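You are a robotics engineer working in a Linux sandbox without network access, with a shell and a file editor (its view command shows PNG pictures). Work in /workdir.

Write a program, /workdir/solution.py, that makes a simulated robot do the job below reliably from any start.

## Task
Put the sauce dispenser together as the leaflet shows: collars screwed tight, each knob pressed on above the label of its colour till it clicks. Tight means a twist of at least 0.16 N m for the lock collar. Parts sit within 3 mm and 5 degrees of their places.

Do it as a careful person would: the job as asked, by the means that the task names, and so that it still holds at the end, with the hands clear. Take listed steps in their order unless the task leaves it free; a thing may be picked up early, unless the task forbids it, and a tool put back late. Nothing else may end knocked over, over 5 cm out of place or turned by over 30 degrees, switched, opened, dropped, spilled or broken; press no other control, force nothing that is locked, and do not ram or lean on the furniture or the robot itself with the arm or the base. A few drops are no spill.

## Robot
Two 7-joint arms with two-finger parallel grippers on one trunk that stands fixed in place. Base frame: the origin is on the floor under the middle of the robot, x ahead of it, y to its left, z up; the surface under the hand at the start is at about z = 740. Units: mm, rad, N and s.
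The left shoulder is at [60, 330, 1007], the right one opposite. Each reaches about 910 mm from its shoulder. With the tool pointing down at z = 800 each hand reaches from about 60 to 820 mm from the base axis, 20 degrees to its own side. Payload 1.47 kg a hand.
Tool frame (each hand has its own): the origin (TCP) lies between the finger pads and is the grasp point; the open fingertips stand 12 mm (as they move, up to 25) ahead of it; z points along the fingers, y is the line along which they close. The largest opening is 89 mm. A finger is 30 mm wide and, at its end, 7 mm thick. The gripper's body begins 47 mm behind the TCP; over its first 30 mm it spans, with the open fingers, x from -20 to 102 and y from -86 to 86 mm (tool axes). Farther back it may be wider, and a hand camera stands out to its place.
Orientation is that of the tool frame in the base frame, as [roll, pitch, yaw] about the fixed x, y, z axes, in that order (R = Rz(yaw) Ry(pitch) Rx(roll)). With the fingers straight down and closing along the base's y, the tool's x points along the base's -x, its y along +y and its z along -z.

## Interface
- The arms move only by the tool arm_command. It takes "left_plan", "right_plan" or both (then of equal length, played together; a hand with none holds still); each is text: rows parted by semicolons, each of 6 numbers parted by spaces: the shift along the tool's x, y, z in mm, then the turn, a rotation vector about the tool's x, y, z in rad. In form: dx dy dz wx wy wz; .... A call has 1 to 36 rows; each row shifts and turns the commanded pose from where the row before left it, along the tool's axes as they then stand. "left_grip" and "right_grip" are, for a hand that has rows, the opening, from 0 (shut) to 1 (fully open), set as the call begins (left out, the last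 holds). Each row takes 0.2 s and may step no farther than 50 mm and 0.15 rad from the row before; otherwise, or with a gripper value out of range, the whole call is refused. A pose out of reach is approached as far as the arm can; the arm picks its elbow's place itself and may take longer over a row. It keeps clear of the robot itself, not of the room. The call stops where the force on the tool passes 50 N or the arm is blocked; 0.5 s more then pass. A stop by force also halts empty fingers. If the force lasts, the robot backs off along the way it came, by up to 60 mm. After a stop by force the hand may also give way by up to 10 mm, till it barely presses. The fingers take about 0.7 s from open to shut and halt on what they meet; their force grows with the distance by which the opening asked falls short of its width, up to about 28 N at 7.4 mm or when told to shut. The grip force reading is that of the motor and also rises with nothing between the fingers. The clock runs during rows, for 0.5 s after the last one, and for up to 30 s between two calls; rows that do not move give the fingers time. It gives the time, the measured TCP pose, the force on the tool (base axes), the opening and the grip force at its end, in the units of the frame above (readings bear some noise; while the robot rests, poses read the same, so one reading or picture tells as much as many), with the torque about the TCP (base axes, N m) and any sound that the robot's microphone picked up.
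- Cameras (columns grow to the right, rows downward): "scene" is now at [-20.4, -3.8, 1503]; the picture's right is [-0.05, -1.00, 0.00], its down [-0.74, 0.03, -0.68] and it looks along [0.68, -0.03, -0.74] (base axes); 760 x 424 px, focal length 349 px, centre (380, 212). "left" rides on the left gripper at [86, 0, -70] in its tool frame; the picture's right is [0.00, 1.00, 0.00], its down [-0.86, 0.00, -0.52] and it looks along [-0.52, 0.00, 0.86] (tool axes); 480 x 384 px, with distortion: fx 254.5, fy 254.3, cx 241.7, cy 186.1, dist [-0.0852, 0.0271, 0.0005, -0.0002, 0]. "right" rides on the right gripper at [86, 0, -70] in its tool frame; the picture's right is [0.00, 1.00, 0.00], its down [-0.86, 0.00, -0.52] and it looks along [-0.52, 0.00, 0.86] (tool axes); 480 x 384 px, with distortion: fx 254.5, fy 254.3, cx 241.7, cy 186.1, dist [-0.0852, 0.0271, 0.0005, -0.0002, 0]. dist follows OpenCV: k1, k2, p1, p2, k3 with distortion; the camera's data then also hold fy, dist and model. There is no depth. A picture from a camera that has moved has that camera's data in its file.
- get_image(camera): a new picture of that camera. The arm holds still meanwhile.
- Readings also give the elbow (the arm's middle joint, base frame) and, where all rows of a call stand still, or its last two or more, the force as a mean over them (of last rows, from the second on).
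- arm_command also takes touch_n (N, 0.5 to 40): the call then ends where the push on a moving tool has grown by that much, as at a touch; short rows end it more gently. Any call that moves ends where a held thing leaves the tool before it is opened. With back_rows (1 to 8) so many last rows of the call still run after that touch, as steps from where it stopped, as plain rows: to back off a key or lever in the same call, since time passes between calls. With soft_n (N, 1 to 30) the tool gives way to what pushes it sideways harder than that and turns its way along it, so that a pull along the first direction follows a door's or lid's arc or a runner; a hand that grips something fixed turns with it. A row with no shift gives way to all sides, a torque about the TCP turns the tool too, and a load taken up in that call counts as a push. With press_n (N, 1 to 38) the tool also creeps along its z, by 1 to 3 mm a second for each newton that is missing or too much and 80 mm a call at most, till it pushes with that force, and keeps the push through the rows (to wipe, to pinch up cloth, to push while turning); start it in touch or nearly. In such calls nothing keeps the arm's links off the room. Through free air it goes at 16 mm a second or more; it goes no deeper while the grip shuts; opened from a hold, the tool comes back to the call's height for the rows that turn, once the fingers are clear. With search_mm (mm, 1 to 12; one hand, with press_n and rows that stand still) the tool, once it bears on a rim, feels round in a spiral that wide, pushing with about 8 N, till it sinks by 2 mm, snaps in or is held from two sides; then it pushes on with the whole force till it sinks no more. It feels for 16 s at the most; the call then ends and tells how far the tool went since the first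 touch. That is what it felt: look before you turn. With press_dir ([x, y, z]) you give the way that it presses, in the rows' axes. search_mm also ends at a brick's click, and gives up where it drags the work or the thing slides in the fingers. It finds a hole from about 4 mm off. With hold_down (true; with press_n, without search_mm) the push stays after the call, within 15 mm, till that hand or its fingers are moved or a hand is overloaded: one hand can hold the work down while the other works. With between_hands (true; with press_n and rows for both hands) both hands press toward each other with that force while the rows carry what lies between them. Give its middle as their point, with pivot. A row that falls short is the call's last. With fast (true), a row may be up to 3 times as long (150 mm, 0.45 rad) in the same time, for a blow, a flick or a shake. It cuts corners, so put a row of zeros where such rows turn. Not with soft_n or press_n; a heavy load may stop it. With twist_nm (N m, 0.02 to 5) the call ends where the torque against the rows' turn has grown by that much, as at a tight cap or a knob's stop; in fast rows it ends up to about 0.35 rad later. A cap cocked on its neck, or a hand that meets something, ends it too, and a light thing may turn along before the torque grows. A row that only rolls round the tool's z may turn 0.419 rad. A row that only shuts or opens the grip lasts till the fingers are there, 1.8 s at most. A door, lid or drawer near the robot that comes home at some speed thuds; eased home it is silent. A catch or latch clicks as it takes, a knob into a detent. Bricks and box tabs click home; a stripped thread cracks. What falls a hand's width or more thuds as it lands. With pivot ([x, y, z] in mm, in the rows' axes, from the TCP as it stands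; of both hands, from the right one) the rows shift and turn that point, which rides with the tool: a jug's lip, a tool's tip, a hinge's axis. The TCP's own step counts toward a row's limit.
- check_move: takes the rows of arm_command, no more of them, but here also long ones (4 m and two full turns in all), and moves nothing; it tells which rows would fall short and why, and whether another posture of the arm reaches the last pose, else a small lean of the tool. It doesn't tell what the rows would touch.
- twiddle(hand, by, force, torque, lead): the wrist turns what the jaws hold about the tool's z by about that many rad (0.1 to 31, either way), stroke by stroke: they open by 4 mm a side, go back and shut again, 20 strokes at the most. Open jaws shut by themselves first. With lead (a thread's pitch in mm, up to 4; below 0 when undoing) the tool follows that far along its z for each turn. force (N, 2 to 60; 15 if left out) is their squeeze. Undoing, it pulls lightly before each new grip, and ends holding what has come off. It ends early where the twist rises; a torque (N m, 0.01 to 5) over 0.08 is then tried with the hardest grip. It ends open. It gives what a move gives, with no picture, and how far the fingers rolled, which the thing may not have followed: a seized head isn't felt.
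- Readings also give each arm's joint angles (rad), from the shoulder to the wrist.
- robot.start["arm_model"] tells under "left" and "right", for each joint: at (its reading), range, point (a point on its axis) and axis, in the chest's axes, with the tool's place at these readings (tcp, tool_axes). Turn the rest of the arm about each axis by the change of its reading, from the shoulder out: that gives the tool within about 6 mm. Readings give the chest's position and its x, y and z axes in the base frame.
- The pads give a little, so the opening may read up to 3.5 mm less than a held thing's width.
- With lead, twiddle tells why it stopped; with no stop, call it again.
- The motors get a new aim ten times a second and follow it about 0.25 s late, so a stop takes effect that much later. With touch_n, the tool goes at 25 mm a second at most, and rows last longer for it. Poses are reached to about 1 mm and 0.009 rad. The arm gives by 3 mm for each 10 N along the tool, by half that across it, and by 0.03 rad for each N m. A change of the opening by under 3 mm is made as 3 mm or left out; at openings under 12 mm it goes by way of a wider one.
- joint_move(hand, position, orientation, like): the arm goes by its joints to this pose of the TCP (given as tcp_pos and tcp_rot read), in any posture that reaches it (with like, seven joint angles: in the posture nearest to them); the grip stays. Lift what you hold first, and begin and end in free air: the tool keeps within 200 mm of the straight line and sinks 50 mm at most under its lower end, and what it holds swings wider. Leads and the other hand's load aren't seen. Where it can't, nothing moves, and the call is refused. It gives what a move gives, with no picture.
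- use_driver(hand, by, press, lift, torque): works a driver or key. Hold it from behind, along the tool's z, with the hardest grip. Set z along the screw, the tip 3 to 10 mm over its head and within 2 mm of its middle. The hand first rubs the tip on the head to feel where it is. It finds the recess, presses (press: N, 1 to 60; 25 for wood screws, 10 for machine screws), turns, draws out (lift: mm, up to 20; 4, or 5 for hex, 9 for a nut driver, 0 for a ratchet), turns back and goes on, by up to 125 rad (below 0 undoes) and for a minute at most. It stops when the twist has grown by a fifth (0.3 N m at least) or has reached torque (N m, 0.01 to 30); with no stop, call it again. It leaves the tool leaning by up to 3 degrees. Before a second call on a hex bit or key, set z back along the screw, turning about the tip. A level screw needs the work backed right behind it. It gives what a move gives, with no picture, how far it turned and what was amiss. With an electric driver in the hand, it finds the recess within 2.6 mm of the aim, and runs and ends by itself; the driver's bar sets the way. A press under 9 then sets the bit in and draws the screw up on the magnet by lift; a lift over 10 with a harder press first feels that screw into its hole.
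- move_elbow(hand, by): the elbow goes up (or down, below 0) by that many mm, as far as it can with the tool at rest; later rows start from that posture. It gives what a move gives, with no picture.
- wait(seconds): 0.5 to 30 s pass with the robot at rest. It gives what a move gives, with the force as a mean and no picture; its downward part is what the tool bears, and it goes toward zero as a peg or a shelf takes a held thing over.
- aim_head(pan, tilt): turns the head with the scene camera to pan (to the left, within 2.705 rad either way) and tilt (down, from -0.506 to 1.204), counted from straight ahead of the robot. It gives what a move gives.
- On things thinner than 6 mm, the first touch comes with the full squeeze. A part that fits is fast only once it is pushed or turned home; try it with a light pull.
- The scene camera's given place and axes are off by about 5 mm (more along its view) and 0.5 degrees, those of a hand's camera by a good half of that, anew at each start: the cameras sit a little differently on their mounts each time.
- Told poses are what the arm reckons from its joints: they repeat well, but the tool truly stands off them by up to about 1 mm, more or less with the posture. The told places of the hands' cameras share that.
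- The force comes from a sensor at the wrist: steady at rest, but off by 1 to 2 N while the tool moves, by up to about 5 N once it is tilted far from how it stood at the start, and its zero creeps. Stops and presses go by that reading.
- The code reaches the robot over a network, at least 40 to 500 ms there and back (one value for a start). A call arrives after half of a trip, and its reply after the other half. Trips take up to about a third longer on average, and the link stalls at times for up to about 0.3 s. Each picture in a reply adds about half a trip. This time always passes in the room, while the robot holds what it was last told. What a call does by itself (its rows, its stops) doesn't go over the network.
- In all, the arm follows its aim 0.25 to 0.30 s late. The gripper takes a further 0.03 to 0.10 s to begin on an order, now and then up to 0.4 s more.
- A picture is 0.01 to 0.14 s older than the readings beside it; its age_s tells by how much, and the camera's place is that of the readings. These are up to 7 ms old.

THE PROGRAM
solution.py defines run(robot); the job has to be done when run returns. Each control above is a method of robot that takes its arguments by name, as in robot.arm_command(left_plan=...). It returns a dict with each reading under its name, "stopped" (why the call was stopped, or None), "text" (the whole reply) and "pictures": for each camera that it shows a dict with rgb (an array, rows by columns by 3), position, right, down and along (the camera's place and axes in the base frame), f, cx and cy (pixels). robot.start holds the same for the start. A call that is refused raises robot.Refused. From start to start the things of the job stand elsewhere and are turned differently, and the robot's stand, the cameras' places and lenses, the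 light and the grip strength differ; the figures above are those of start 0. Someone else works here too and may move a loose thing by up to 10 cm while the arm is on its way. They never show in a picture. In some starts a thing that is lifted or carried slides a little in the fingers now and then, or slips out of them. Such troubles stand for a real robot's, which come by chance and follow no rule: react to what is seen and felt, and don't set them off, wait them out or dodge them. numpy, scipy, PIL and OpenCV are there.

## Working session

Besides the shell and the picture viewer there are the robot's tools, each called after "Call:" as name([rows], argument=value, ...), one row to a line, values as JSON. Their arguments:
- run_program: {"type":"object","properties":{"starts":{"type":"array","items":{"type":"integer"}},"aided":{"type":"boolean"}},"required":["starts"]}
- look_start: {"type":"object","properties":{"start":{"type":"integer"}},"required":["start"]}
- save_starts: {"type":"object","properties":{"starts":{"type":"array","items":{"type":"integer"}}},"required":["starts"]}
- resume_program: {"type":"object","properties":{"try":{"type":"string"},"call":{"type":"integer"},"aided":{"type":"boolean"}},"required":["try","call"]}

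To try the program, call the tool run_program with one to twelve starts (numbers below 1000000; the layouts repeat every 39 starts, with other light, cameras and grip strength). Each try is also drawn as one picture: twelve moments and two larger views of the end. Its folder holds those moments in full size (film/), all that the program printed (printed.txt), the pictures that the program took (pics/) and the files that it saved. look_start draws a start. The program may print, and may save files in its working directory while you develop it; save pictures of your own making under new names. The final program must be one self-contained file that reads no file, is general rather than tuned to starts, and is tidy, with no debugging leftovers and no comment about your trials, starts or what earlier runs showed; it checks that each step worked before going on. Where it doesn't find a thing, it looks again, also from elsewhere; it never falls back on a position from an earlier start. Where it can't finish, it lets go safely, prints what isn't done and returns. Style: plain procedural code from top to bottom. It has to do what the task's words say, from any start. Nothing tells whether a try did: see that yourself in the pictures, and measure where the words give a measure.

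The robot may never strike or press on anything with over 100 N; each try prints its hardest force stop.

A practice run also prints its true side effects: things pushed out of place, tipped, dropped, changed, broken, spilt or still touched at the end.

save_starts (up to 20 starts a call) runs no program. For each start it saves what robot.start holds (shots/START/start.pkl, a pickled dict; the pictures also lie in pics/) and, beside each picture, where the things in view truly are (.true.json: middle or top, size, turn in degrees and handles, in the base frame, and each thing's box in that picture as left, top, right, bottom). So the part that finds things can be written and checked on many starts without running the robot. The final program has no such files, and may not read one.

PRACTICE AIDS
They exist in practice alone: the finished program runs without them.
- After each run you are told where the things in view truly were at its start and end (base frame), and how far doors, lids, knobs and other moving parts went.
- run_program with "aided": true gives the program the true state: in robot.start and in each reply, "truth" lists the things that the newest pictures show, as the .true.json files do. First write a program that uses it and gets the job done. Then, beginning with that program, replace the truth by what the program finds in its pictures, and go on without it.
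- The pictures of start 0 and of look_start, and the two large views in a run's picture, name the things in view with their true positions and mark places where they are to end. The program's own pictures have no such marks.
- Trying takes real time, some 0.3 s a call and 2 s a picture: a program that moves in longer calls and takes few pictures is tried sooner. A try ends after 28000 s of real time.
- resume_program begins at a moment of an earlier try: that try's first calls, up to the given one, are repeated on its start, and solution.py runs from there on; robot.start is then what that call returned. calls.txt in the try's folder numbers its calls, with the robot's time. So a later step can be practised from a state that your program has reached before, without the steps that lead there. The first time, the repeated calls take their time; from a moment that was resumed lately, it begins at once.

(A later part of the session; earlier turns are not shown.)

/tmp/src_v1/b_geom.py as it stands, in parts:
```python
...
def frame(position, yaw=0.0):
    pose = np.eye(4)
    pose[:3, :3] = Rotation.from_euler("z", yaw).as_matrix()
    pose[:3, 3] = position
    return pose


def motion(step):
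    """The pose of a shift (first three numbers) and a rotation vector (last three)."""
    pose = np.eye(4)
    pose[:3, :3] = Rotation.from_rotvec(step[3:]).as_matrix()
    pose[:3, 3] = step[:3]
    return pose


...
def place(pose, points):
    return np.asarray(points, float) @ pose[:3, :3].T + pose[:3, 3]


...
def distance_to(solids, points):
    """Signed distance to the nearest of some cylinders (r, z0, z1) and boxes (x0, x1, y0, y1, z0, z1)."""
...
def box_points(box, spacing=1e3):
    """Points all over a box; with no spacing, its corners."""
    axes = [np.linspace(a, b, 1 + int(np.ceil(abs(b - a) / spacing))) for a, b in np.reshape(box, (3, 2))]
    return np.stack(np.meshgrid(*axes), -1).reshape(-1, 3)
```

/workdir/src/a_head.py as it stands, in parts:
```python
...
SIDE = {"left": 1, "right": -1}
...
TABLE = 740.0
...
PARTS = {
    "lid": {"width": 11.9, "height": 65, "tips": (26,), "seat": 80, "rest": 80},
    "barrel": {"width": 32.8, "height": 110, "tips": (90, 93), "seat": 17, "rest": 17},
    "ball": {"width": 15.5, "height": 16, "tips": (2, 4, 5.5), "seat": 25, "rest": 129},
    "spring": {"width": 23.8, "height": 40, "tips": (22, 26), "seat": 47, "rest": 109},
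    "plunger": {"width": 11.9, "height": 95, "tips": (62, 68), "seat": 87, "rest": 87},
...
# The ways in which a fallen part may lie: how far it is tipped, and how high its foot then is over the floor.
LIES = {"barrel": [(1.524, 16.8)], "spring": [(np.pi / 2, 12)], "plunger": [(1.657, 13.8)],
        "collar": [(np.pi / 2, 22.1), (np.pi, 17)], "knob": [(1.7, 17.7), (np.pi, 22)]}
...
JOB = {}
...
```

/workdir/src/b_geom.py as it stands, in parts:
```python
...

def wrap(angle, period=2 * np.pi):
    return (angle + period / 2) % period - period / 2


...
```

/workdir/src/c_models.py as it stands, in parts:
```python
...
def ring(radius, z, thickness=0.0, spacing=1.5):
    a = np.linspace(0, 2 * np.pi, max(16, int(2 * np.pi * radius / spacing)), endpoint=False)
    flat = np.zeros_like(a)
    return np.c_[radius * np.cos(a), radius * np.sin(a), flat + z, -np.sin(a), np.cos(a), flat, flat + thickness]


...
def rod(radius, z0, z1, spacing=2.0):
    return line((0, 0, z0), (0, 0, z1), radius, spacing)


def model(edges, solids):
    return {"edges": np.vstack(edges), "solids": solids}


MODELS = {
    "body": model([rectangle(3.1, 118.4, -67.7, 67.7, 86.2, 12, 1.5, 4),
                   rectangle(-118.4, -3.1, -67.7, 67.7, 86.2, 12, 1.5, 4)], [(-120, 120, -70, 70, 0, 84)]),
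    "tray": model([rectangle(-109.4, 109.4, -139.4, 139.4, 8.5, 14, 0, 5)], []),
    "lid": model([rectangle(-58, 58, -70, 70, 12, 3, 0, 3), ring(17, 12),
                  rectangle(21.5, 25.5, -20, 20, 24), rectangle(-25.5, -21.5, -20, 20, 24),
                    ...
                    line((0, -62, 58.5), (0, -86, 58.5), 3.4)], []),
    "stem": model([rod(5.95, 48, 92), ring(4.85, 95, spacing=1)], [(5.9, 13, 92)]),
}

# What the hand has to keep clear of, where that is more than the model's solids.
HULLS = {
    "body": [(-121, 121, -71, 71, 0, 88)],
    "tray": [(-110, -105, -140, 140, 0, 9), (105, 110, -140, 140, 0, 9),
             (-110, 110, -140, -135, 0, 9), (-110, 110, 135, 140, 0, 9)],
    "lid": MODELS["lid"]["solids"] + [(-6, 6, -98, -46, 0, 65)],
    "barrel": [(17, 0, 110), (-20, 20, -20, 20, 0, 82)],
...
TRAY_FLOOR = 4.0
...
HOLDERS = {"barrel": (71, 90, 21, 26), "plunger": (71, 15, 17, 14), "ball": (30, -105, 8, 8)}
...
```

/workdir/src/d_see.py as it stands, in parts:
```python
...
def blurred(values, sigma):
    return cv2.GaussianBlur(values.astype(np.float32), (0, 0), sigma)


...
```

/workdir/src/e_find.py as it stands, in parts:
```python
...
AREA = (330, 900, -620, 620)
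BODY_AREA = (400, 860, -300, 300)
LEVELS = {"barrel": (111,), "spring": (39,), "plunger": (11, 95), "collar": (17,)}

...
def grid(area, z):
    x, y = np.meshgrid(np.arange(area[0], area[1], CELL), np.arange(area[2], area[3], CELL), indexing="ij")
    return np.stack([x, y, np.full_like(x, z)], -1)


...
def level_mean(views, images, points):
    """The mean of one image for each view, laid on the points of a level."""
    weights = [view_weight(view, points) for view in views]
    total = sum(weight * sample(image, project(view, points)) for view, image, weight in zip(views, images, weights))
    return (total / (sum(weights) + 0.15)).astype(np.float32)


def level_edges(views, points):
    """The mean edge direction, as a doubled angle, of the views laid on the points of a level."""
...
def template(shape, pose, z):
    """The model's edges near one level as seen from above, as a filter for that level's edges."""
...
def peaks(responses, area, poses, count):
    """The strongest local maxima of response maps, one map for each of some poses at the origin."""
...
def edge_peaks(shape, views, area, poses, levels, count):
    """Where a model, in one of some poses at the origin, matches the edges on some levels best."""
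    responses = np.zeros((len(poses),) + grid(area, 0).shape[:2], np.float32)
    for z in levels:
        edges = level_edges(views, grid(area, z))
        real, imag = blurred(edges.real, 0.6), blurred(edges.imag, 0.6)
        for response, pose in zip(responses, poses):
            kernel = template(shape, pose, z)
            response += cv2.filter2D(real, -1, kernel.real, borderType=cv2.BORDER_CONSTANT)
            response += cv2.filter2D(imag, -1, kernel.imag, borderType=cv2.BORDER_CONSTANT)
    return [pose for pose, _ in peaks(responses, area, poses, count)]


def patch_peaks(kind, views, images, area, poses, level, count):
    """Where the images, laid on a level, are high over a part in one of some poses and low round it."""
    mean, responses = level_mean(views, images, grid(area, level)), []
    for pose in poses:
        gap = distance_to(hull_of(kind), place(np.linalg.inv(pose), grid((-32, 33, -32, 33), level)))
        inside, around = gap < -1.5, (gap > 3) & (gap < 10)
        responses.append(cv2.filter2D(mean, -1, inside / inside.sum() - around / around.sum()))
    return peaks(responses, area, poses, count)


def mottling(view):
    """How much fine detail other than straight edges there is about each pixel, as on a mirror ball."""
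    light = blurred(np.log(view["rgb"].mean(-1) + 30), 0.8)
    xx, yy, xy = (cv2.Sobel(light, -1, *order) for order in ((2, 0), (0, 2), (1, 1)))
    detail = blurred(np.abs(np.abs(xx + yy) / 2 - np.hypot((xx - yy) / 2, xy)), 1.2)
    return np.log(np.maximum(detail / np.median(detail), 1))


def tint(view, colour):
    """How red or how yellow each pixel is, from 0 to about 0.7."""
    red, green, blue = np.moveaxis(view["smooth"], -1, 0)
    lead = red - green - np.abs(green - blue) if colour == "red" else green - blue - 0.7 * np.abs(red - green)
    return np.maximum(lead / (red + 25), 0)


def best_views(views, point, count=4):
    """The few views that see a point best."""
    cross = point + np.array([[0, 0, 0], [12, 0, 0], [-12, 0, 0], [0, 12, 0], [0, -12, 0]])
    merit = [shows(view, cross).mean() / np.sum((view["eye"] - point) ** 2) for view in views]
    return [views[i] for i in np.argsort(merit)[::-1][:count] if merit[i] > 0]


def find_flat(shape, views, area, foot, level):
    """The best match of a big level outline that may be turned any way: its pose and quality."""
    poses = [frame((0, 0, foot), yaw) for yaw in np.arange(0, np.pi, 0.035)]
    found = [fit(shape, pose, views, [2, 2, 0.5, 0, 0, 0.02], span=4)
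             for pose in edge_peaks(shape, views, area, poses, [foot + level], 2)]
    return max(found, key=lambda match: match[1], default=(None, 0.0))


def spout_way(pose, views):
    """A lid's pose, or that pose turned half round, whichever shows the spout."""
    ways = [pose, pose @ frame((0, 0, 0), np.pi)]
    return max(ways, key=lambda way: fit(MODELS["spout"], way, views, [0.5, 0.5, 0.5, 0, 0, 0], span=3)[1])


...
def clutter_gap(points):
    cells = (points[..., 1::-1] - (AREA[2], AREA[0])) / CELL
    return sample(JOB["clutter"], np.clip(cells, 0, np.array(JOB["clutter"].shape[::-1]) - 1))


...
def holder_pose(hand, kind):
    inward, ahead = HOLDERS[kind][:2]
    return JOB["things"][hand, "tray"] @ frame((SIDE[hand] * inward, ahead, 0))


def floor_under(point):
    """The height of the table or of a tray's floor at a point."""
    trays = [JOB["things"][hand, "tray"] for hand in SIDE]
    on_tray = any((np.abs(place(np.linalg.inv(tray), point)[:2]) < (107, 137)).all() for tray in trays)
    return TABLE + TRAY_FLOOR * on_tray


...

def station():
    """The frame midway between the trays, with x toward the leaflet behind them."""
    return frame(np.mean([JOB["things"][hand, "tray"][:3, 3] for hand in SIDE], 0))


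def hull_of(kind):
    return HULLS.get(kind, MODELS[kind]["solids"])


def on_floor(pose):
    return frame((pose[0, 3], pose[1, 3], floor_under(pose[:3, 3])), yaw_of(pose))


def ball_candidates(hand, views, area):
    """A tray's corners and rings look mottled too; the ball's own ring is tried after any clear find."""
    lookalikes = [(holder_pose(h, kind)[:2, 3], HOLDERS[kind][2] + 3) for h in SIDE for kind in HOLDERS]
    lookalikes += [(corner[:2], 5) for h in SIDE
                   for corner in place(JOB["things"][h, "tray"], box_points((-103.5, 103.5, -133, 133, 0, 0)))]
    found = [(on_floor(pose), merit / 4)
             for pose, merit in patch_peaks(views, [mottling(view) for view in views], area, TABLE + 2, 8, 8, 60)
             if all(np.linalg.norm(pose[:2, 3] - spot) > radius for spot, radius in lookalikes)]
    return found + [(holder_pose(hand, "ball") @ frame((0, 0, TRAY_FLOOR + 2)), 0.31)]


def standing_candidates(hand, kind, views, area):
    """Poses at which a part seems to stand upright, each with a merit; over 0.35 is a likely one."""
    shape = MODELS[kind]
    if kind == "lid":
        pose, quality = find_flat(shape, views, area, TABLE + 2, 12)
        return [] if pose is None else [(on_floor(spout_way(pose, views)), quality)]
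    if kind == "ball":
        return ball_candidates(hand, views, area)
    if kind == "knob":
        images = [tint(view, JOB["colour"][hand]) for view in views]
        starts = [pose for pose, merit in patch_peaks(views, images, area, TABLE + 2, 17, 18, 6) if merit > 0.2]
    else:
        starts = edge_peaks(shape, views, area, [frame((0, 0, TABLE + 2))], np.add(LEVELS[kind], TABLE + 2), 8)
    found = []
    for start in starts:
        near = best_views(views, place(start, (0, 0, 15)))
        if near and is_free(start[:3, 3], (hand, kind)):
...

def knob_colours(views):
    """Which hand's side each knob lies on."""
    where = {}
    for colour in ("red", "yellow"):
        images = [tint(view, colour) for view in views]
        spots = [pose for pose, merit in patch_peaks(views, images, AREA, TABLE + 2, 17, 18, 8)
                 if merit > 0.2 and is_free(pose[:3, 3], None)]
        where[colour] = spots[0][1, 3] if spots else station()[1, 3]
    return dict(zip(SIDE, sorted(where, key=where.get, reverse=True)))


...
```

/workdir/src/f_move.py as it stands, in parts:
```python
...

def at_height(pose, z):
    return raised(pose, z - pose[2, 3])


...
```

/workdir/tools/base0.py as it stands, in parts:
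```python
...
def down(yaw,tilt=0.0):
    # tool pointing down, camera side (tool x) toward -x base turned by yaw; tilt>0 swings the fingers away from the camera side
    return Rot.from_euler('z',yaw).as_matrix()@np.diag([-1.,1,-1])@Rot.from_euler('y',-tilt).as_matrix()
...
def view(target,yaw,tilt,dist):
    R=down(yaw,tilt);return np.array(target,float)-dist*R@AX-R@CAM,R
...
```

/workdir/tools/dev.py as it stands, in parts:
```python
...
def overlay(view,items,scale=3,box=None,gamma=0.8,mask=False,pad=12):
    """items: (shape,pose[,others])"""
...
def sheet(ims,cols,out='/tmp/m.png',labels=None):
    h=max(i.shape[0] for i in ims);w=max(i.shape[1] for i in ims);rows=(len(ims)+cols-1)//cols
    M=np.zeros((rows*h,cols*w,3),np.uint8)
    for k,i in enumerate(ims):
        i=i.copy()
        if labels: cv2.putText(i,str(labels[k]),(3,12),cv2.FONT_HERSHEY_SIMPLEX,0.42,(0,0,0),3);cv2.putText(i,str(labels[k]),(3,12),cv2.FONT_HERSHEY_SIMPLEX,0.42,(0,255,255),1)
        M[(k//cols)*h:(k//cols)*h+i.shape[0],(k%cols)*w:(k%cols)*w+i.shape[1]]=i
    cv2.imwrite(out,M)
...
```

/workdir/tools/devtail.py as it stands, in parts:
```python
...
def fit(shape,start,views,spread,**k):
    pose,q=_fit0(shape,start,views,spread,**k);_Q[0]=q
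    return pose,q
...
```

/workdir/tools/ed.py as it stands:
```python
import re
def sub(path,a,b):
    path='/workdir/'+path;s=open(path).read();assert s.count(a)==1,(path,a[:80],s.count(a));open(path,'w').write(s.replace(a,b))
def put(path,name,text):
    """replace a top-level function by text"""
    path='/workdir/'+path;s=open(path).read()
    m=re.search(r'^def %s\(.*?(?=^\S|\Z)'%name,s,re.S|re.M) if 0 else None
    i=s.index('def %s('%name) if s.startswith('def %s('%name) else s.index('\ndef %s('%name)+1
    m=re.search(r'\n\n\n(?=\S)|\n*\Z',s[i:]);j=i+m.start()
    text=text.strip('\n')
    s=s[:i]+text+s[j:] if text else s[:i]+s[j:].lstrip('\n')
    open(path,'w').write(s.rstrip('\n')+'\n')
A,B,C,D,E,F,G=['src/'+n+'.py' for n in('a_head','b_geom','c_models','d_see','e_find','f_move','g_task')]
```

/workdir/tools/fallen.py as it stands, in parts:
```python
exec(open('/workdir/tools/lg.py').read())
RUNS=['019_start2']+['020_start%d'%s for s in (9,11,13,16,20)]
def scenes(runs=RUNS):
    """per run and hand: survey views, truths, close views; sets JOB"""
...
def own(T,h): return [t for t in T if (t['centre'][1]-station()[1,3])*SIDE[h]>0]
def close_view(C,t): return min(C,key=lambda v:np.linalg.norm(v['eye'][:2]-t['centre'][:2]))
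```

```bash
cd /workdir; cat > /tmp/e.py <<'E'
exec(open('/workdir/tools/ed.py').read())
sub(B,'def wrap(','''def tilt_of(pose):
    return np.arccos(np.clip(pose[2, 2], -1, 1))


def raised(pose, by):
    return frame((0, 0, by)) @ pose


def at_height(pose, z):
    return raised(pose, z - pose[2, 3])


def wrap(''')
put(F,'raised','');put(F,'at_height','')
sub(C,'''# What the hand has to keep''','''# What shows only when a part lies upside down.
UNDERSIDES = {"collar": model([ring(17.2, 0.3)], []), "knob": model([ring(6.2, 0)], [])}

# What the hand has to keep''')
sub(C,'''    "stem": model(''','''    "coils": model([ring(10.9, z, 1.0) for z in np.linspace(1.5, 38.5, 9)] + [rod(12, 2, 38)], [(9, 0, 40)]),
    "stem": model(''')
sub(E,'''LEVELS = {"barrel": (111,), "spring": (39,), "plunger": (11, 95), "collar": (17,)}''',
'''# The heights at which a part's edges are sought when it stands, and when it lies. Others are sought as patches.
LEVELS = {"lid": (12,), "barrel": (111,), "spring": (39,), "plunger": (11, 95), "collar": (17,)}
LYING_LEVELS = {"barrel": (18, 37), "plunger": (10,)}''')
s=open('/workdir/'+E).read()
i=s.index('def floor_under');j=s.index('def knob_colours')
s=s[:i]+'''def station():
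    """The frame midway between the trays, with x toward the leaflet behind them."""
    return frame(np.mean([JOB["things"][hand, "tray"][:3, 3] for hand in SIDE], 0))


def hull_of(kind):
    return HULLS.get(kind, MODELS[kind]["solids"])


def middle_of(kind, pose):
    return place(pose, (0, 0, PARTS[kind]["height"] / 2))


def floor_under(point):
    """The height of what a part would rest on at a point: the table, a tray or the dispenser."""
    def over(key, size):
        return (np.abs(place(np.linalg.inv(JOB["things"][key]), point)[:2]) < size).all()

    if over(("", "body"), (120, 70)):
        return TABLE + (92 if all((hand, "lid") in JOB["done"] for hand in SIDE) else 88)
    return TABLE + TRAY_FLOOR * any(over((hand, "tray"), (107, 137)) for hand in SIDE)


def is_free(point, own):
    """Whether a part could rest here, with all other things where they are."""
    low = np.array([[point[0], point[1], floor_under(point) + 6]])
    for key, pose in JOB["things"].items():
        solids = MODELS["lid"]["solids"] if key[1] == "lid" else hull_of(key[1])
        if key != own and key[1] != "tray" and distance_to(solids, place(np.linalg.inv(pose), low))[0] < 4:
            return False
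    return clutter_gap(low)[0] > 3 and place(np.linalg.inv(station()), low)[0, 0] < 160


def resting(kind, lie, floor, yaw=0.0):
    """The pose of a part that rests on a floor with its middle over the origin."""
    tilt, foot = lie
    return frame((0, 0, floor + foot), yaw) @ motion([-PARTS[kind]["height"] / 2 * np.sin(tilt), 0, 0, 0, tilt, 0])


def patch_cue(key, view):
    """An image that is high on a part."""
    if key[1] == "knob":
        return tint(view, JOB["colour"][key[0]])
    if key[1] == "collar":
        light = np.log(view["smooth"].max(-1) + 10)
        return np.median(light) - light
    return mottling(view) / 4


def rough_poses(key, lie, floor, views, area):
    """Where a part may rest on a floor in some way, by the views laid on one level or two, each with a merit."""
    kind, lying = key[1], lie != UPRIGHT
    yaws = np.arange(0, 2 * np.pi, np.pi / 24) if lying else np.arange(0, np.pi, 0.035) if kind == "lid" else [0]
    poses = [resting(kind, lie, floor, yaw) for yaw in yaws]
    levels = (LYING_LEVELS if lying else LEVELS).get(kind)
    if levels:
        found = edge_peaks(MODELS[kind], views, area, poses, np.add(levels, floor), 40)
    else:
        level = floor + (lie[1] if lying else {"ball": 8, "knob": 17}[kind])
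        found = patch_peaks(kind, views, [patch_cue(key, view) for view in views], area, poses, level, 60)
        found = [(pose, merit) for pose, merit in found if merit > 0.2]
    steps = [floor_under(middle_of(kind, pose)) - floor for pose, _ in found]
    return [(raised(pose, step), merit) for (pose, merit), step in zip(found, steps)
            if abs(step) < 5 and is_free(middle_of(kind, pose), key)]


def ball_candidates(hand, found):
    """A tray's corners and rings look mottled too; the ball's own ring is tried after any clear find."""
    lookalikes = [(holder_pose(h, kind)[:2, 3], HOLDERS[kind][2] + 3) for h in SIDE for kind in HOLDERS]
    lookalikes += [(corner[:2], 5) for h in SIDE
                   for corner in place(JOB["things"][h, "tray"], box_points((-103.5, 103.5, -133, 133, 0, 0)))]
    found = [(pose, merit + 0.13) for pose, merit in found
             if all(np.linalg.norm(pose[:2, 3] - spot) > radius for spot, radius in lookalikes)]
    return found + [(holder_pose(hand, "ball") @ frame((0, 0, TRAY_FLOOR + 2)), 0.44)]


def fit_resting(kind, pose, views, span, askew=False):
    """Match a part that rests on a floor, or that may also rest askew on something."""
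    lying = abs(pose[2, 2]) < 0.5
    turn = 0.08 if lying else {"lid": 0.02, "barrel": 0.12}.get(kind, 0)
    tilt = 8 / PARTS[kind]["height"] ** 1.2 if askew else 0
    shape = MODELS["coils" if lying and kind == "spring" else kind]
    return fit(shape, pose, views, [2, 2, 4 if askew else 0.4, tilt, tilt, turn], span, pivot=frame(middle_of(kind, pose)))


def refined(kind, start, views, fallen):
    """The best match near a rough pose, which leaves open which way round the part is."""
    near = best_views(views, middle_of(kind, start))
    if not near:
        return start, 0.0
    middle = middle_of(kind, start)
    turns = (0, np.pi) if tilt_of(start) > 1 else np.arange(4) * np.pi / 8 if kind == "barrel" else [0]
    best = max((fit_resting(kind, frame(middle, turn) @ frame(-middle) @ start, near, 4) for turn in turns),
               key=lambda match: match[1])
    if fallen and best[1] > 0.2:
        pose, quality = fit_resting(kind, best[0], near, 6, askew=True)
        best = (pose, quality) if quality > best[1] + 0.08 else best
    return (spout_way(best[0], near), best[1]) if kind == "lid" else best


def candidates(key, views, area, fallen=False):
    """The likely poses of a loose part, best first. Places where it was sought in vain count for less."""
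    hand, kind = key
    body, found = JOB["things"]["", "body"][:3, 3], []
    floors = [(TABLE + 2, area), (floor_under(body), (body[0] - 150, body[0] + 150, body[1] - 150, body[1] + 150))]
    for floor, where in floors[:1 + fallen]:
        for lie in [UPRIGHT] + LIES.get(kind, [])[:fallen]:
            rough = rough_poses(key, lie, floor, views, where)
            count = 3 if kind == "lid" else 14 if kind == "plunger" and lie != UPRIGHT else 6
            found += rough if kind == "ball" else [refined(kind, pose, views, fallen) for pose, _ in rough[:count]]
    found = [(pose, merit * 0.6 ** sum(np.linalg.norm(middle_of(kind, pose) - spot) < 10 for spot in JOB["misses"][key]))
             for pose, merit in (ball_candidates(hand, found) if kind == "ball" else found)
             if is_free(middle_of(kind, pose), key)]
    return [(pose,merit) for pose, merit in sorted(found, key=lambda match: -match[1]) if merit > 0.33]


'''+s[j:]
open('/workdir/'+E,'w').write(s)
sub(A,'LIES = {','UPRIGHT = (0.0, 0.0)\nLIES = {')
sub(E,'    return [pose for pose, _ in peaks(responses, area, poses, count)]','    return peaks(responses, area, poses, count)')
sub(E,'for pose in edge_peaks(shape, views, area, poses, [foot + level], 2)]','for pose, _ in edge_peaks(shape, views, area, poses, [foot + level], 2)]')
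E
python3 /tmp/e.py
cat > /tmp/a.py <<'E'
exec(open('/workdir/tools/fallen.py').read())
import time,sys
for run,h,V,T,C in scenes(RUNS[int(sys.argv[1])::2]):
    base=dict(JOB['things'])
    for t in own(T,h):
        k=KIND[t['name']]
        JOB['things']=dict(base)
        for i,o in enumerate(T):
            if o is not t: JOB['things'][str(i),'ball' if o['tilt']>30 else KIND[o['name']]]=frame((*o['centre'][:2],o['centre'][2]-(8 if o['tilt']>30 else o['size'][2]/2)))
        JOB['colour'][h]='red' if 'red' in t['name'] else 'yellow'
        t0=time.time();R=candidates((h,k),V,AREA,True)
        d=[np.linalg.norm(middle_of(k,p)-t['centre']) for p,_ in R]
        print(k,run[9:],h,t['centre'],'tilt',t['tilt'],'|',' '.join('(d%.0f q%.2f t%.0f)'%(x,q,np.degrees(tilt_of(p))) for x,(p,q) in list(zip(d,R))[:4]),'%.0fs'%(time.time()-t0),flush=True)
E
(OMP_NUM_THREADS=1 python3 /tmp/a.py 0 > /tmp/o0 2>&1 & OMP_NUM_THREADS=1 python3 /tmp/a.py 1 > /tmp/o1 2>&1; wait); cat /tmp/o0 /tmp/o1 | sort | cut -c1-170
```

```text
ball 11 left [499.0, 368.0, 748.0] tilt 17 | (d1 q0.79 t0) (d379 q0.53 t0) (d406 q0.47 t0) (d410 q0.47 t0) 0s
ball 11 right [437.0, -189.0, 748.0] tilt 1 | (d1 q0.79 t0) (d336 q0.48 t0) (d390 q0.47 t0) (d224 q0.45 t0) 0s
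ball 13 left [493.0, 274.0, 748.0] tilt 107 | (d212 q0.52 t0) (d1 q0.51 t0) (d298 q0.46 t0) (d293 q0.46 t0) 0s
ball 13 right [582.0, -401.0, 752.0] tilt 86 | (d1 q0.52 t0) (d98 q0.44 t0) (d401 q0.42 t0) (d484 q0.41 t0) 0s
ball 16 left [590.0, 92.0, 752.0] tilt 3 | (d0 q0.70 t0) (d121 q0.47 t0) (d100 q0.46 t0) (d507 q0.44 t0) 0s
ball 16 right [561.0, -294.0, 752.0] tilt 0 | (d1 q0.61 t0) (d448 q0.49 t0) (d68 q0.44 t0) (d135 q0.42 t0) 0s
ball 2 left [466.0, 199.0, 748.0] tilt 1 | (d1 q0.60 t0) (d74 q0.44 t0) (d122 q0.40 t0) (d347 q0.38 t0) 0s
ball 2 right [689.0, -397.0, 752.0] tilt 12 | (d1 q0.54 t0) (d197 q0.44 t0) (d270 q0.43 t0) (d423 q0.41 t0) 0s
ball 20 left [442.0, 85.0, 748.0] tilt 18 | (d1 q0.64 t0) (d184 q0.44 t0) (d209 q0.43 t0) (d418 q0.42 t0) 0s
ball 20 right [568.0, -224.0, 748.0] tilt 1 | (d0 q0.65 t0) (d95 q0.44 t0) (d190 q0.40 t0) (d171 q0.38 t0) 0s
ball 9 left [566.0, 213.0, 752.0] tilt 29 | (d1 q0.68 t0) (d217 q0.53 t0) (d413 q0.49 t0) (d350 q0.46 t0) 0s
ball 9 right [700.0, -354.0, 748.0] tilt 0 | (d3 q0.62 t0) (d298 q0.48 t0) (d280 q0.46 t0) (d488 q0.45 t0) 0s
barrel 11 left [473.0, 114.0, 759.0] tilt 87 | (d1 q0.62 t87) (d263 q0.45 t92) (d230 q0.35 t87) 9s
barrel 11 right [643.0, -196.0, 799.0] tilt 0 | (d1 q0.66 t0) (d356 q0.58 t87) (d192 q0.38 t87) 9s
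barrel 13 left [751.0, 215.0, 763.0] tilt 87 | (d1 q0.54 t87) 7s
barrel 13 right [757.0, -229.0, 799.0] tilt 0 | (d1 q0.60 t0) 8s
barrel 16 left [620.0, 169.0, 763.0] tilt 87 | (d1 q0.61 t87) (d271 q0.39 t87) 7s
barrel 16 right [692.0, -393.0, 763.0] tilt 87 | (d1 q0.60 t87) 8s
barrel 2 left [512.0, 309.0, 759.0] tilt 87 | (d1 q0.58 t87) 9s
barrel 2 right [611.0, -318.0, 763.0] tilt 87 | (d1 q0.58 t87) 10s
barrel 20 left [512.0, 183.0, 759.0] tilt 87 | (d1 q0.51 t87) 8s
barrel 20 right [480.0, -360.0, 759.0] tilt 87 | (d1 q0.57 t87) (d510 q0.34 t0) 8s
barrel 9 left [712.0, 351.0, 766.0] tilt 84 | (d1 q0.59 t84) 9s
barrel 9 right [672.0, -301.0, 763.0] tilt 87 | (d2 q0.60 t87) 9s
collar 11 left [708.0, 347.0, 755.0] tilt 19 | (d1 q0.78 t19) (d200 q0.50 t8) (d524 q0.35 t90) 3s
collar 11 right [634.0, -333.0, 752.0] tilt 180 | (d2 q0.60 t0) (d173 q0.50 t9) (d510 q0.40 t90) (d382 q0.35 t90) 3s
collar 13 left [481.0, 245.0, 761.0] tilt 90 | (d1 q0.62 t90) (d314 q0.52 t6) 3s
collar 13 right [623.0, -336.0, 752.0] tilt 0 | (d1 q0.76 t0) (d463 q0.37 t0) 3s
collar 16 right [595.0, -176.0, 840.0] tilt 180 | (d2 q0.60 t0) (d199 q0.52 t7) (d271 q0.34 t0) 3s
collar 16 right [780.0, -431.0, 755.0] tilt 161 | (d138 q0.52 t7) (d7 q0.44 t0) (d483 q0.34 t0) 3s
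collar 2 left [607.0, 185.0, 752.0] tilt 180 | (d2 q0.70 t0) (d132 q0.52 t6) 3s
collar 2 right [455.0, -278.0, 748.0] tilt 180 | (d1 q0.57 t0) (d256 q0.50 t6) (d464 q0.33 t0) 4s
collar 20 left [537.0, 135.0, 748.0] tilt 0 | (d1 q0.68 t0) (d283 q0.40 t0) (d386 q0.39 t82) (d375 q0.37 t90) 3s
collar 20 right [564.0, -295.0, 754.0] tilt 16 | (d1 q0.69 t17) (d473 q0.52 t8) (d248 q0.50 t5) (d475 q0.34 t90) 3s
collar 9 left [489.0, 229.0, 757.0] tilt 166 | (d1 q0.65 t13) (d369 q0.62 t103) (d225 q0.39 t0) (d288 q0.33 t95) 3s
collar 9 right [539.0, -181.0, 752.0] tilt 180 | (d1 q0.57 t0) (d176 q0.42 t0) 3s
knob 11 left [512.0, 295.0, 751.0] tilt 180 | (d7 q0.77 t1) 2s
knob 11 right [588.0, -326.0, 755.0] tilt 0 | (d2 q0.66 t0) 1s
knob 13 left [619.0, 90.0, 755.0] tilt 0 | (d1 q0.73 t0) 1s
knob 13 left [629.0, 36.0, 751.0] tilt 0 | (d1 q0.63 t0) (d2 q0.40 t124) 2s
knob 16 left [499.0, 134.0, 758.0] tilt 157 | (d7 q0.72 t22) 1s
knob 16 right [562.0, -428.0, 755.0] tilt 180 | (d8 q0.76 t2) (d3 q0.35 t120) 2s
knob 2 left [511.0, 345.0, 751.0] tilt 0 | (d1 q0.59 t0) (d11 q0.45 t100) 2s
knob 2 right [522.0, -352.0, 755.0] tilt 0 | (d2 q0.75 t0) 2s
knob 20 left [473.0, 262.0, 751.0] tilt 0 | (d0 q0.69 t0) (d6 q0.33 t97) 1s
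knob 20 right [558.0, -345.0, 751.0] tilt 0 | (d2 q0.63 t0) 1s
knob 9 left [569.0, 316.0, 755.0] tilt 0 | (d1 q0.76 t0) 1s
knob 9 right [535.0, -297.0, 755.0] tilt 0 | (d2 q0.69 t0) 1s
plunger 11 left [647.0, 248.0, 754.0] tilt 95 | (d216 q0.35 t95) (d9 q0.34 t95) (d207 q0.34 t95) (d6 q0.34 t95) 6s
plunger 11 right [731.0, -36.0, 750.0] tilt 95 | (d188 q0.34 t95) 7s
plunger 13 left [430.0, 91.0, 750.0] tilt 95 | (d2 q0.49 t95) (d239 q0.38 t95) 6s
plunger 13 right [683.0, -240.0, 791.0] tilt 0 | (d1 q0.61 t0) 7s
plunger 16 left [694.0, 199.0, 754.0] tilt 95 | (d334 q0.43 t95) (d389 q0.41 t95) (d2 q0.40 t95) (d347 q0.39 t95) 5s
plunger 16 right [491.0, -164.0, 842.0] tilt 95 | (d1 q0.42 t95) (d405 q0.38 t95) (d16 q0.36 t95) (d375 q0.35 t95) 7s
plunger 2 left [598.0, 296.0, 750.0] tilt 95 | (d388 q0.36 t95) 7s
plunger 2 right [667.0, -427.0, 754.0] tilt 95 | (d402 q0.41 t93) (d562 q0.36 t95) (d9 q0.34 t95) 8s
plunger 20 left [674.0, 167.0, 754.0] tilt 95 | (d2 q0.37 t95) (d209 q0.34 t95) (d100 q0.34 t0) 7s
plunger 20 right [842.0, -139.0, 750.0] tilt 95 | (d2 q0.48 t95) (d199 q0.45 t95) 7s
plunger 9 left [745.0, 59.0, 750.0] tilt 95 | (d262 q0.49 t95) (d134 q0.38 t95) 7s
plunger 9 right [746.0, -87.0, 750.0] tilt 95 | (d306 q0.39 t95) (d300 q0.35 t95) (d249 q0.34 t95) 7s
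spring 11 left [684.0, 35.0, 844.0] tilt 90 | (d2 q0.41 t90) (d10 q0.36 t0) 4s
spring 11 right [480.0, -152.0, 752.0] tilt 90 | (d2 q0.41 t90) 4s
spring 13 left [539.0, 0.0, 844.0] tilt 90 |  3s
spring 13 right [547.0, -246.0, 764.0] tilt 0 | (d0 q0.46 t0) 3s
spring 16 left [520.0, 249.0, 760.0] tilt 0 | (d1 q0.59 t0) 3s
spring 16 right [447.0, -291.0, 752.0] tilt 90 | (d1 q0.41 t90) 3s
spring 2 left [600.0, -8.0, 844.0] tilt 90 |  3s
spring 2 right [614.0, -150.0, 844.0] tilt 90 | (d0 q0.36 t90) 3s
spring 20 left [745.0, -68.0, 852.0] tilt 0 |  2s
spring 20 right [594.0, -405.0, 760.0] tilt 80 | (d5 q0.38 t90) 3s
spring 9 left [659.0, 423.0, 752.0] tilt 90 | (d1 q0.43 t90) 4s
spring 9 right [463.0, -201.0, 752.0] tilt 90 | (d1 q0.35 t90) 3s
```

```bash
cd /workdir; cat > /tmp/a.py <<'E'
exec(open('/workdir/tools/fallen.py').read())
ims=[];lab=[]
for run,h,V,T,C in scenes():
    for t in own(T,h):
        k=KIND[t['name']]
        if k=='plunger' and t['tilt']>20:
            c=np.array(t['centre']);v=close_view(C,t);N=best_views(V,c)
            if not N: continue
            best=max((fit_resting(k,frame((c[0],c[1],0))@resting(k,LIES[k][0],c[2]-9.7,y),[v],6) for y in np.arange(0,6.28,0.15)),key=lambda m:m[1])
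            q=fit_resting(k,best[0],N,4)[1]
            ims+=[overlay(v,[(MODELS[k],best[0])],scale=1,box=180),overlay(N[0],[(MODELS[k],best[0])],scale=2,box=90)];lab+=['%s%s q%.2f'%(run[9:],h[0],best[1]),'survey %.2f'%q]
sheet(ims,8,labels=lab)
E
python3 /tmp/a.py
```

```text
(no output)
```

View /tmp/m.png

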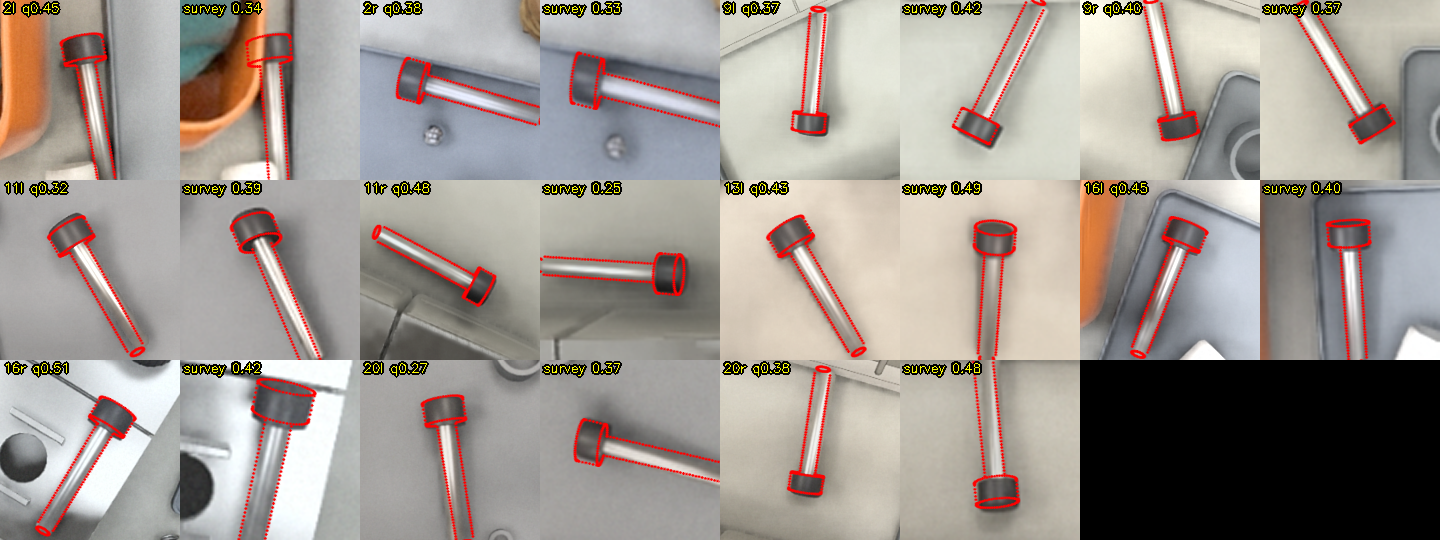

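```bash
cd /workdir; cat > /tmp/e.py <<'E'
exec(open('/workdir/tools/ed.py').read())
put(E,'edge_peaks','''
def edge_responses(shape, views, area, poses, levels):
    """How well a model matches the edges on some levels: one map for each of some poses at the origin."""
    responses = np.zeros((len(poses),) + grid(area, 0).shape[:2], np.float32)
    for z in levels:
        edges = level_edges(views, grid(area, z))
        real, imag = blurred(edges.real, 0.6), blurred(edges.imag, 0.6)
        for response, pose in zip(responses, poses):
            kernel = template(shape, pose, z)
            response += cv2.filter2D(real, -1, kernel.real, borderType=cv2.BORDER_CONSTANT)
            response += cv2.filter2D(imag, -1, kernel.imag, borderType=cv2.BORDER_CONSTANT)
    return responses
''')
put(E,'patch_peaks','''
def patch_responses(kind, views, area, poses, level, colour=None):
    """How much more a level looks like a part's body inside it than round it: one map for each of some poses."""
    cue = {"knob": lambda view: tint(view, colour), "ball": mottling, "spring": stripes}.get(kind, darkness)
    mean, responses = level_mean(views, [cue(view) for view in views], grid(area, level)), []
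    for pose in poses:
        gap = distance_to(hull_of(kind)[:1], place(np.linalg.inv(pose), grid((-60, 61, -60, 61), level)))
        inside, around = gap < -1.5, (gap > 3) & (gap < 10)
        responses.append(cv2.filter2D(mean, -1, inside / inside.sum() - around / around.sum()))
    return np.array(responses)
''')
put(E,'mottling','''
def mottling(view):
    """How much fine detail other than straight edges there is about each pixel, as on a mirror ball."""
    light = blurred(np.log(view["rgb"].mean(-1) + 30), 0.8)
    xx, yy, xy = (cv2.Sobel(light, -1, *order) for order in ((2, 0), (0, 2), (1, 1)))
    detail = blurred(np.abs(np.abs(xx + yy) / 2 - np.hypot((xx - yy) / 2, xy)), 1.2)
    return np.log(np.maximum(detail / np.median(detail), 1)) / 4


def stripes(view):
    """How much fine detail of any kind there is about each pixel, as on a spring's coils."""
    detail = blurred(np.abs(cv2.Laplacian(blurred(np.log(view["rgb"].mean(-1) + 30), 0.8), -1)), 1.5)
    return np.log(np.maximum(detail / np.median(detail), 1)) / 4


def darkness(view):
    light = np.log(view["smooth"].max(-1) + 10)
    return np.median(light) - light
''')
put(E,'patch_cue','')
put(E,'rough_poses','''
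def rough_poses(key, lie, floor, views, area):
    """Where a part may rest on a floor in some way, by the views laid on one level or two, each with a merit."""
    kind, lying = key[1], lie != UPRIGHT
    yaws = np.arange(0, 2 * np.pi, np.pi / 24) if lying else np.arange(0, np.pi, 0.035) if kind == "lid" else [0]
    poses = [resting(kind, lie, floor, yaw) for yaw in yaws]
    edge_levels, patch_level = (LYING_LEVELS if lying else LEVELS)[kind]
    responses = []
    if edge_levels:
        responses.append(edge_responses(MODELS[kind], views, area, poses, np.add(edge_levels, floor)))
    if patch_level:
        responses.append(patch_responses(kind, views, area, poses, floor + patch_level, JOB["colour"][key[0]]))
    found = peaks(np.prod(np.maximum(responses, 0), 0) ** (1 / len(responses)), area, poses, 60)
    steps = [floor_under(middle_of(kind, pose)) - floor for pose, _ in found]
    return [(raised(pose, step), merit) for (pose, merit), step in zip(found, steps)
            if abs(step) < 5 and merit > (0.2 if patch_level else 0) and is_free(middle_of(kind, pose), key)]
''')
sub(E,'''# The heights at which a part's edges are sought when it stands, and when it lies. Others are sought as patches.
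LEVELS = {"lid": (12,), "barrel": (111,), "spring": (39,), "plunger": (11, 95), "collar": (17,)}
LYING_LEVELS = {"barrel": (18, 37), "plunger": (10,)}''','''# The heights at which a part is sought by its edges and by the look of its body: when it stands, and when it lies.
LEVELS = {"lid": ([12], None), "barrel": ([111], None), "ball": (None, 8), "spring": ([39], None),
          "plunger": ([11, 95], None), "collar": ([17], None), "knob": (None, 17)}
LYING_LEVELS = {"barrel": ([18, 37], None), "spring": (None, 12), "plunger": ([10], 13),
                "collar": (None, 22), "knob": (None, 17)}''')
sub(E,'for pose, _ in edge_peaks(shape, views, area, poses, [foot + level], 2)]','for pose, _ in peaks(edge_responses(shape, views, area, poses, [foot + level]), area, poses, 2)]')
E
python3 /tmp/e.py
cat > /tmp/a.py <<'E'
exec(open('/workdir/tools/fallen.py').read())
import time,sys
for run,h,V,T,C in scenes(RUNS[int(sys.argv[1])::2]):
    base=dict(JOB['things'])
    for t in own(T,h):
        k=KIND[t['name']]
        if k not in('plunger','spring'): continue
        JOB['things']=dict(base)
        for i,o in enumerate(T):
            if o is not t: JOB['things'][str(i),'ball' if o['tilt']>30 else KIND[o['name']]]=frame((*o['centre'][:2],o['centre'][2]-(8 if o['tilt']>30 else o['size'][2]/2)))
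        b=JOB['things']['','body'][:3,3]
        R=rough_poses((h,k),LIES[k][0],742,V,AREA)[:6]+rough_poses((h,k),LIES[k][0],832,V,(b[0]-150,b[0]+150,b[1]-150,b[1]+150))[:4]
        R.sort(key=lambda r:-r[1]);out=[]
        for p,m in R[:5]:
            p2,q=refined(k,p,V,True);out.append('(d%.0f>%.0f m%.2f q%.2f)'%(np.linalg.norm(middle_of(k,p)-t['centre']),np.linalg.norm(middle_of(k,p2)-t['centre']),m,q))
        print(k,run[9:],h,'tilt',t['tilt'],'|',' '.join(out),flush=True)
E
(OMP_NUM_THREADS=1 python3 /tmp/a.py 0 > /tmp/o0 2>&1 & OMP_NUM_THREADS=1 python3 /tmp/a.py 1 > /tmp/o1 2>&1; wait); cat /tmp/o0 /tmp/o1 | sort | cut -c1-170
```

```text
plunger 11 left tilt 95 | (d210>211 m0.54 q0.17) (d2>2 m0.52 q0.39) (d195>193 m0.49 q0.17) (d240>238 m0.41 q0.19) (d138>138 m0.38 q0.16)
plunger 11 right tilt 95 | (d182>181 m0.32 q0.17) (d219>219 m0.31 q0.24) (d280>281 m0.31 q0.26) (d193>196 m0.31 q0.18) (d156>154 m0.30 q0.26)
plunger 13 left tilt 95 | (d4>2 m0.57 q0.49) (d436>437 m0.51 q0.16) (d370>368 m0.50 q0.14) (d403>402 m0.39 q0.14) (d245>244 m0.37 q0.24)
plunger 13 right tilt 0 | (d304>303 m0.32 q0.19) (d317>316 m0.30 q0.23) (d197>198 m0.29 q0.18) (d134>135 m0.29 q0.16) (d273>272 m0.29 q0.20)
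plunger 16 left tilt 95 | (d1>2 m0.50 q0.40) (d292>293 m0.44 q0.18) (d289>289 m0.43 q0.17) (d293>293 m0.36 q0.21) (d287>288 m0.35 q0.17)
plunger 16 right tilt 95 | (d1>1 m0.59 q0.41) (d67>63 m0.43 q0.18) (d350>350 m0.41 q0.32) (d381>382 m0.38 q0.18) (d418>421 m0.38 q0.22)
plunger 2 left tilt 95 | (d124>126 m0.50 q0.19) (d49>49 m0.49 q0.17) (d120>119 m0.47 q0.16) (d8>6 m0.45 q0.33) (d80>80 m0.44 q0.19)
plunger 2 right tilt 95 | (d3>5 m0.52 q0.33) (d486>490 m0.34 q0.26) (d208>207 m0.34 q0.17) (d349>348 m0.33 q0.14) (d335>336 m0.33 q0.13)
plunger 20 left tilt 95 | (d1>2 m0.52 q0.37) (d209>208 m0.42 q0.16) (d160>160 m0.39 q0.16) (d193>194 m0.34 q0.18) (d236>235 m0.33 q0.18)
plunger 20 right tilt 95 | (d4>2 m0.54 q0.48) (d192>192 m0.37 q0.29) (d178>179 m0.31 q0.29) (d446>444 m0.31 q0.26) (d357>357 m0.31 q0.13)
plunger 9 left tilt 95 | (d3>4 m0.57 q0.42) (d347>351 m0.43 q0.30) (d402>400 m0.42 q0.16) (d406>405 m0.41 q0.14) (d286>284 m0.39 q0.24)
plunger 9 right tilt 95 | (d1>3 m0.57 q0.37) (d85>85 m0.38 q0.15) (d270>273 m0.35 q0.18) (d257>257 m0.35 q0.19) (d247>249 m0.34 q0.34)
spring 11 left tilt 90 | (d1>2 m0.55 q0.41) (d245>244 m0.50 q0.18) (d228>227 m0.42 q0.09) (d151>149 m0.41 q0.20) (d217>218 m0.36 q0.10)
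spring 11 right tilt 90 | (d0>1 m0.58 q0.40) (d376>377 m0.42 q0.06) (d282>281 m0.38 q0.08) (d222>221 m0.37 q0.13) (d235>236 m0.36 q0.07)
spring 13 left tilt 90 | (d145>146 m0.44 q0.18) (d4>1 m0.41 q0.35) (d13>10 m0.40 q0.17) (d200>200 m0.38 q0.17) (d58>57 m0.38 q0.10)
spring 13 right tilt 0 | (d345>344 m0.30 q0.15) (d9>9 m0.29 q0.20) (d311>310 m0.29 q0.19) (d382>380 m0.28 q0.12) (d367>368 m0.27 q0.14)
spring 16 left tilt 0 | (d9>8 m0.43 q0.25) (d235>236 m0.39 q0.17) (d270>269 m0.36 q0.10) (d341>342 m0.33 q0.17) (d54>53 m0.33 q0.08)
spring 16 right tilt 90 | (d1>1 m0.49 q0.41) (d378>380 m0.34 q0.13) (d195>196 m0.34 q0.18) (d260>259 m0.29 q0.10) (d369>369 m0.28 q0.14)
spring 2 left tilt 90 | (d3>3 m0.35 q0.49) (d318>320 m0.32 q0.06) (d150>149 m0.32 q0.18) (d226>226 m0.30 q0.09) (d173>173 m0.28 q0.10)
spring 2 right tilt 90 | (d1>0 m0.51 q0.36) (d65>66 m0.34 q0.09) (d148>146 m0.32 q0.14) (d272>269 m0.31 q0.19) (d308>306 m0.30 q0.13)
spring 20 left tilt 0 | (d249>247 m0.40 q0.16) (d10>10 m0.38 q0.32) (d197>197 m0.35 q0.18) (d279>278 m0.32 q0.06) (d139>140 m0.29 q0.16)
spring 20 right tilt 80 | (d4>4 m0.53 q0.38) (d335>335 m0.37 q0.19) (d196>196 m0.36 q0.15) (d243>240 m0.33 q0.08) (d274>275 m0.33 q0.10)
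spring 9 left tilt 90 | (d1>1 m0.61 q0.43) (d351>350 m0.47 q0.19) (d349>350 m0.44 q0.12) (d381>379 m0.43 q0.10) (d214>217 m0.42 q0.15)
spring 9 right tilt 90 | (d3>1 m0.46 q0.35) (d374>372 m0.42 q0.19) (d174>174 m0.39 q0.15) (d65>65 m0.37 q0.12) (d235>232 m0.33 q0.09)
```

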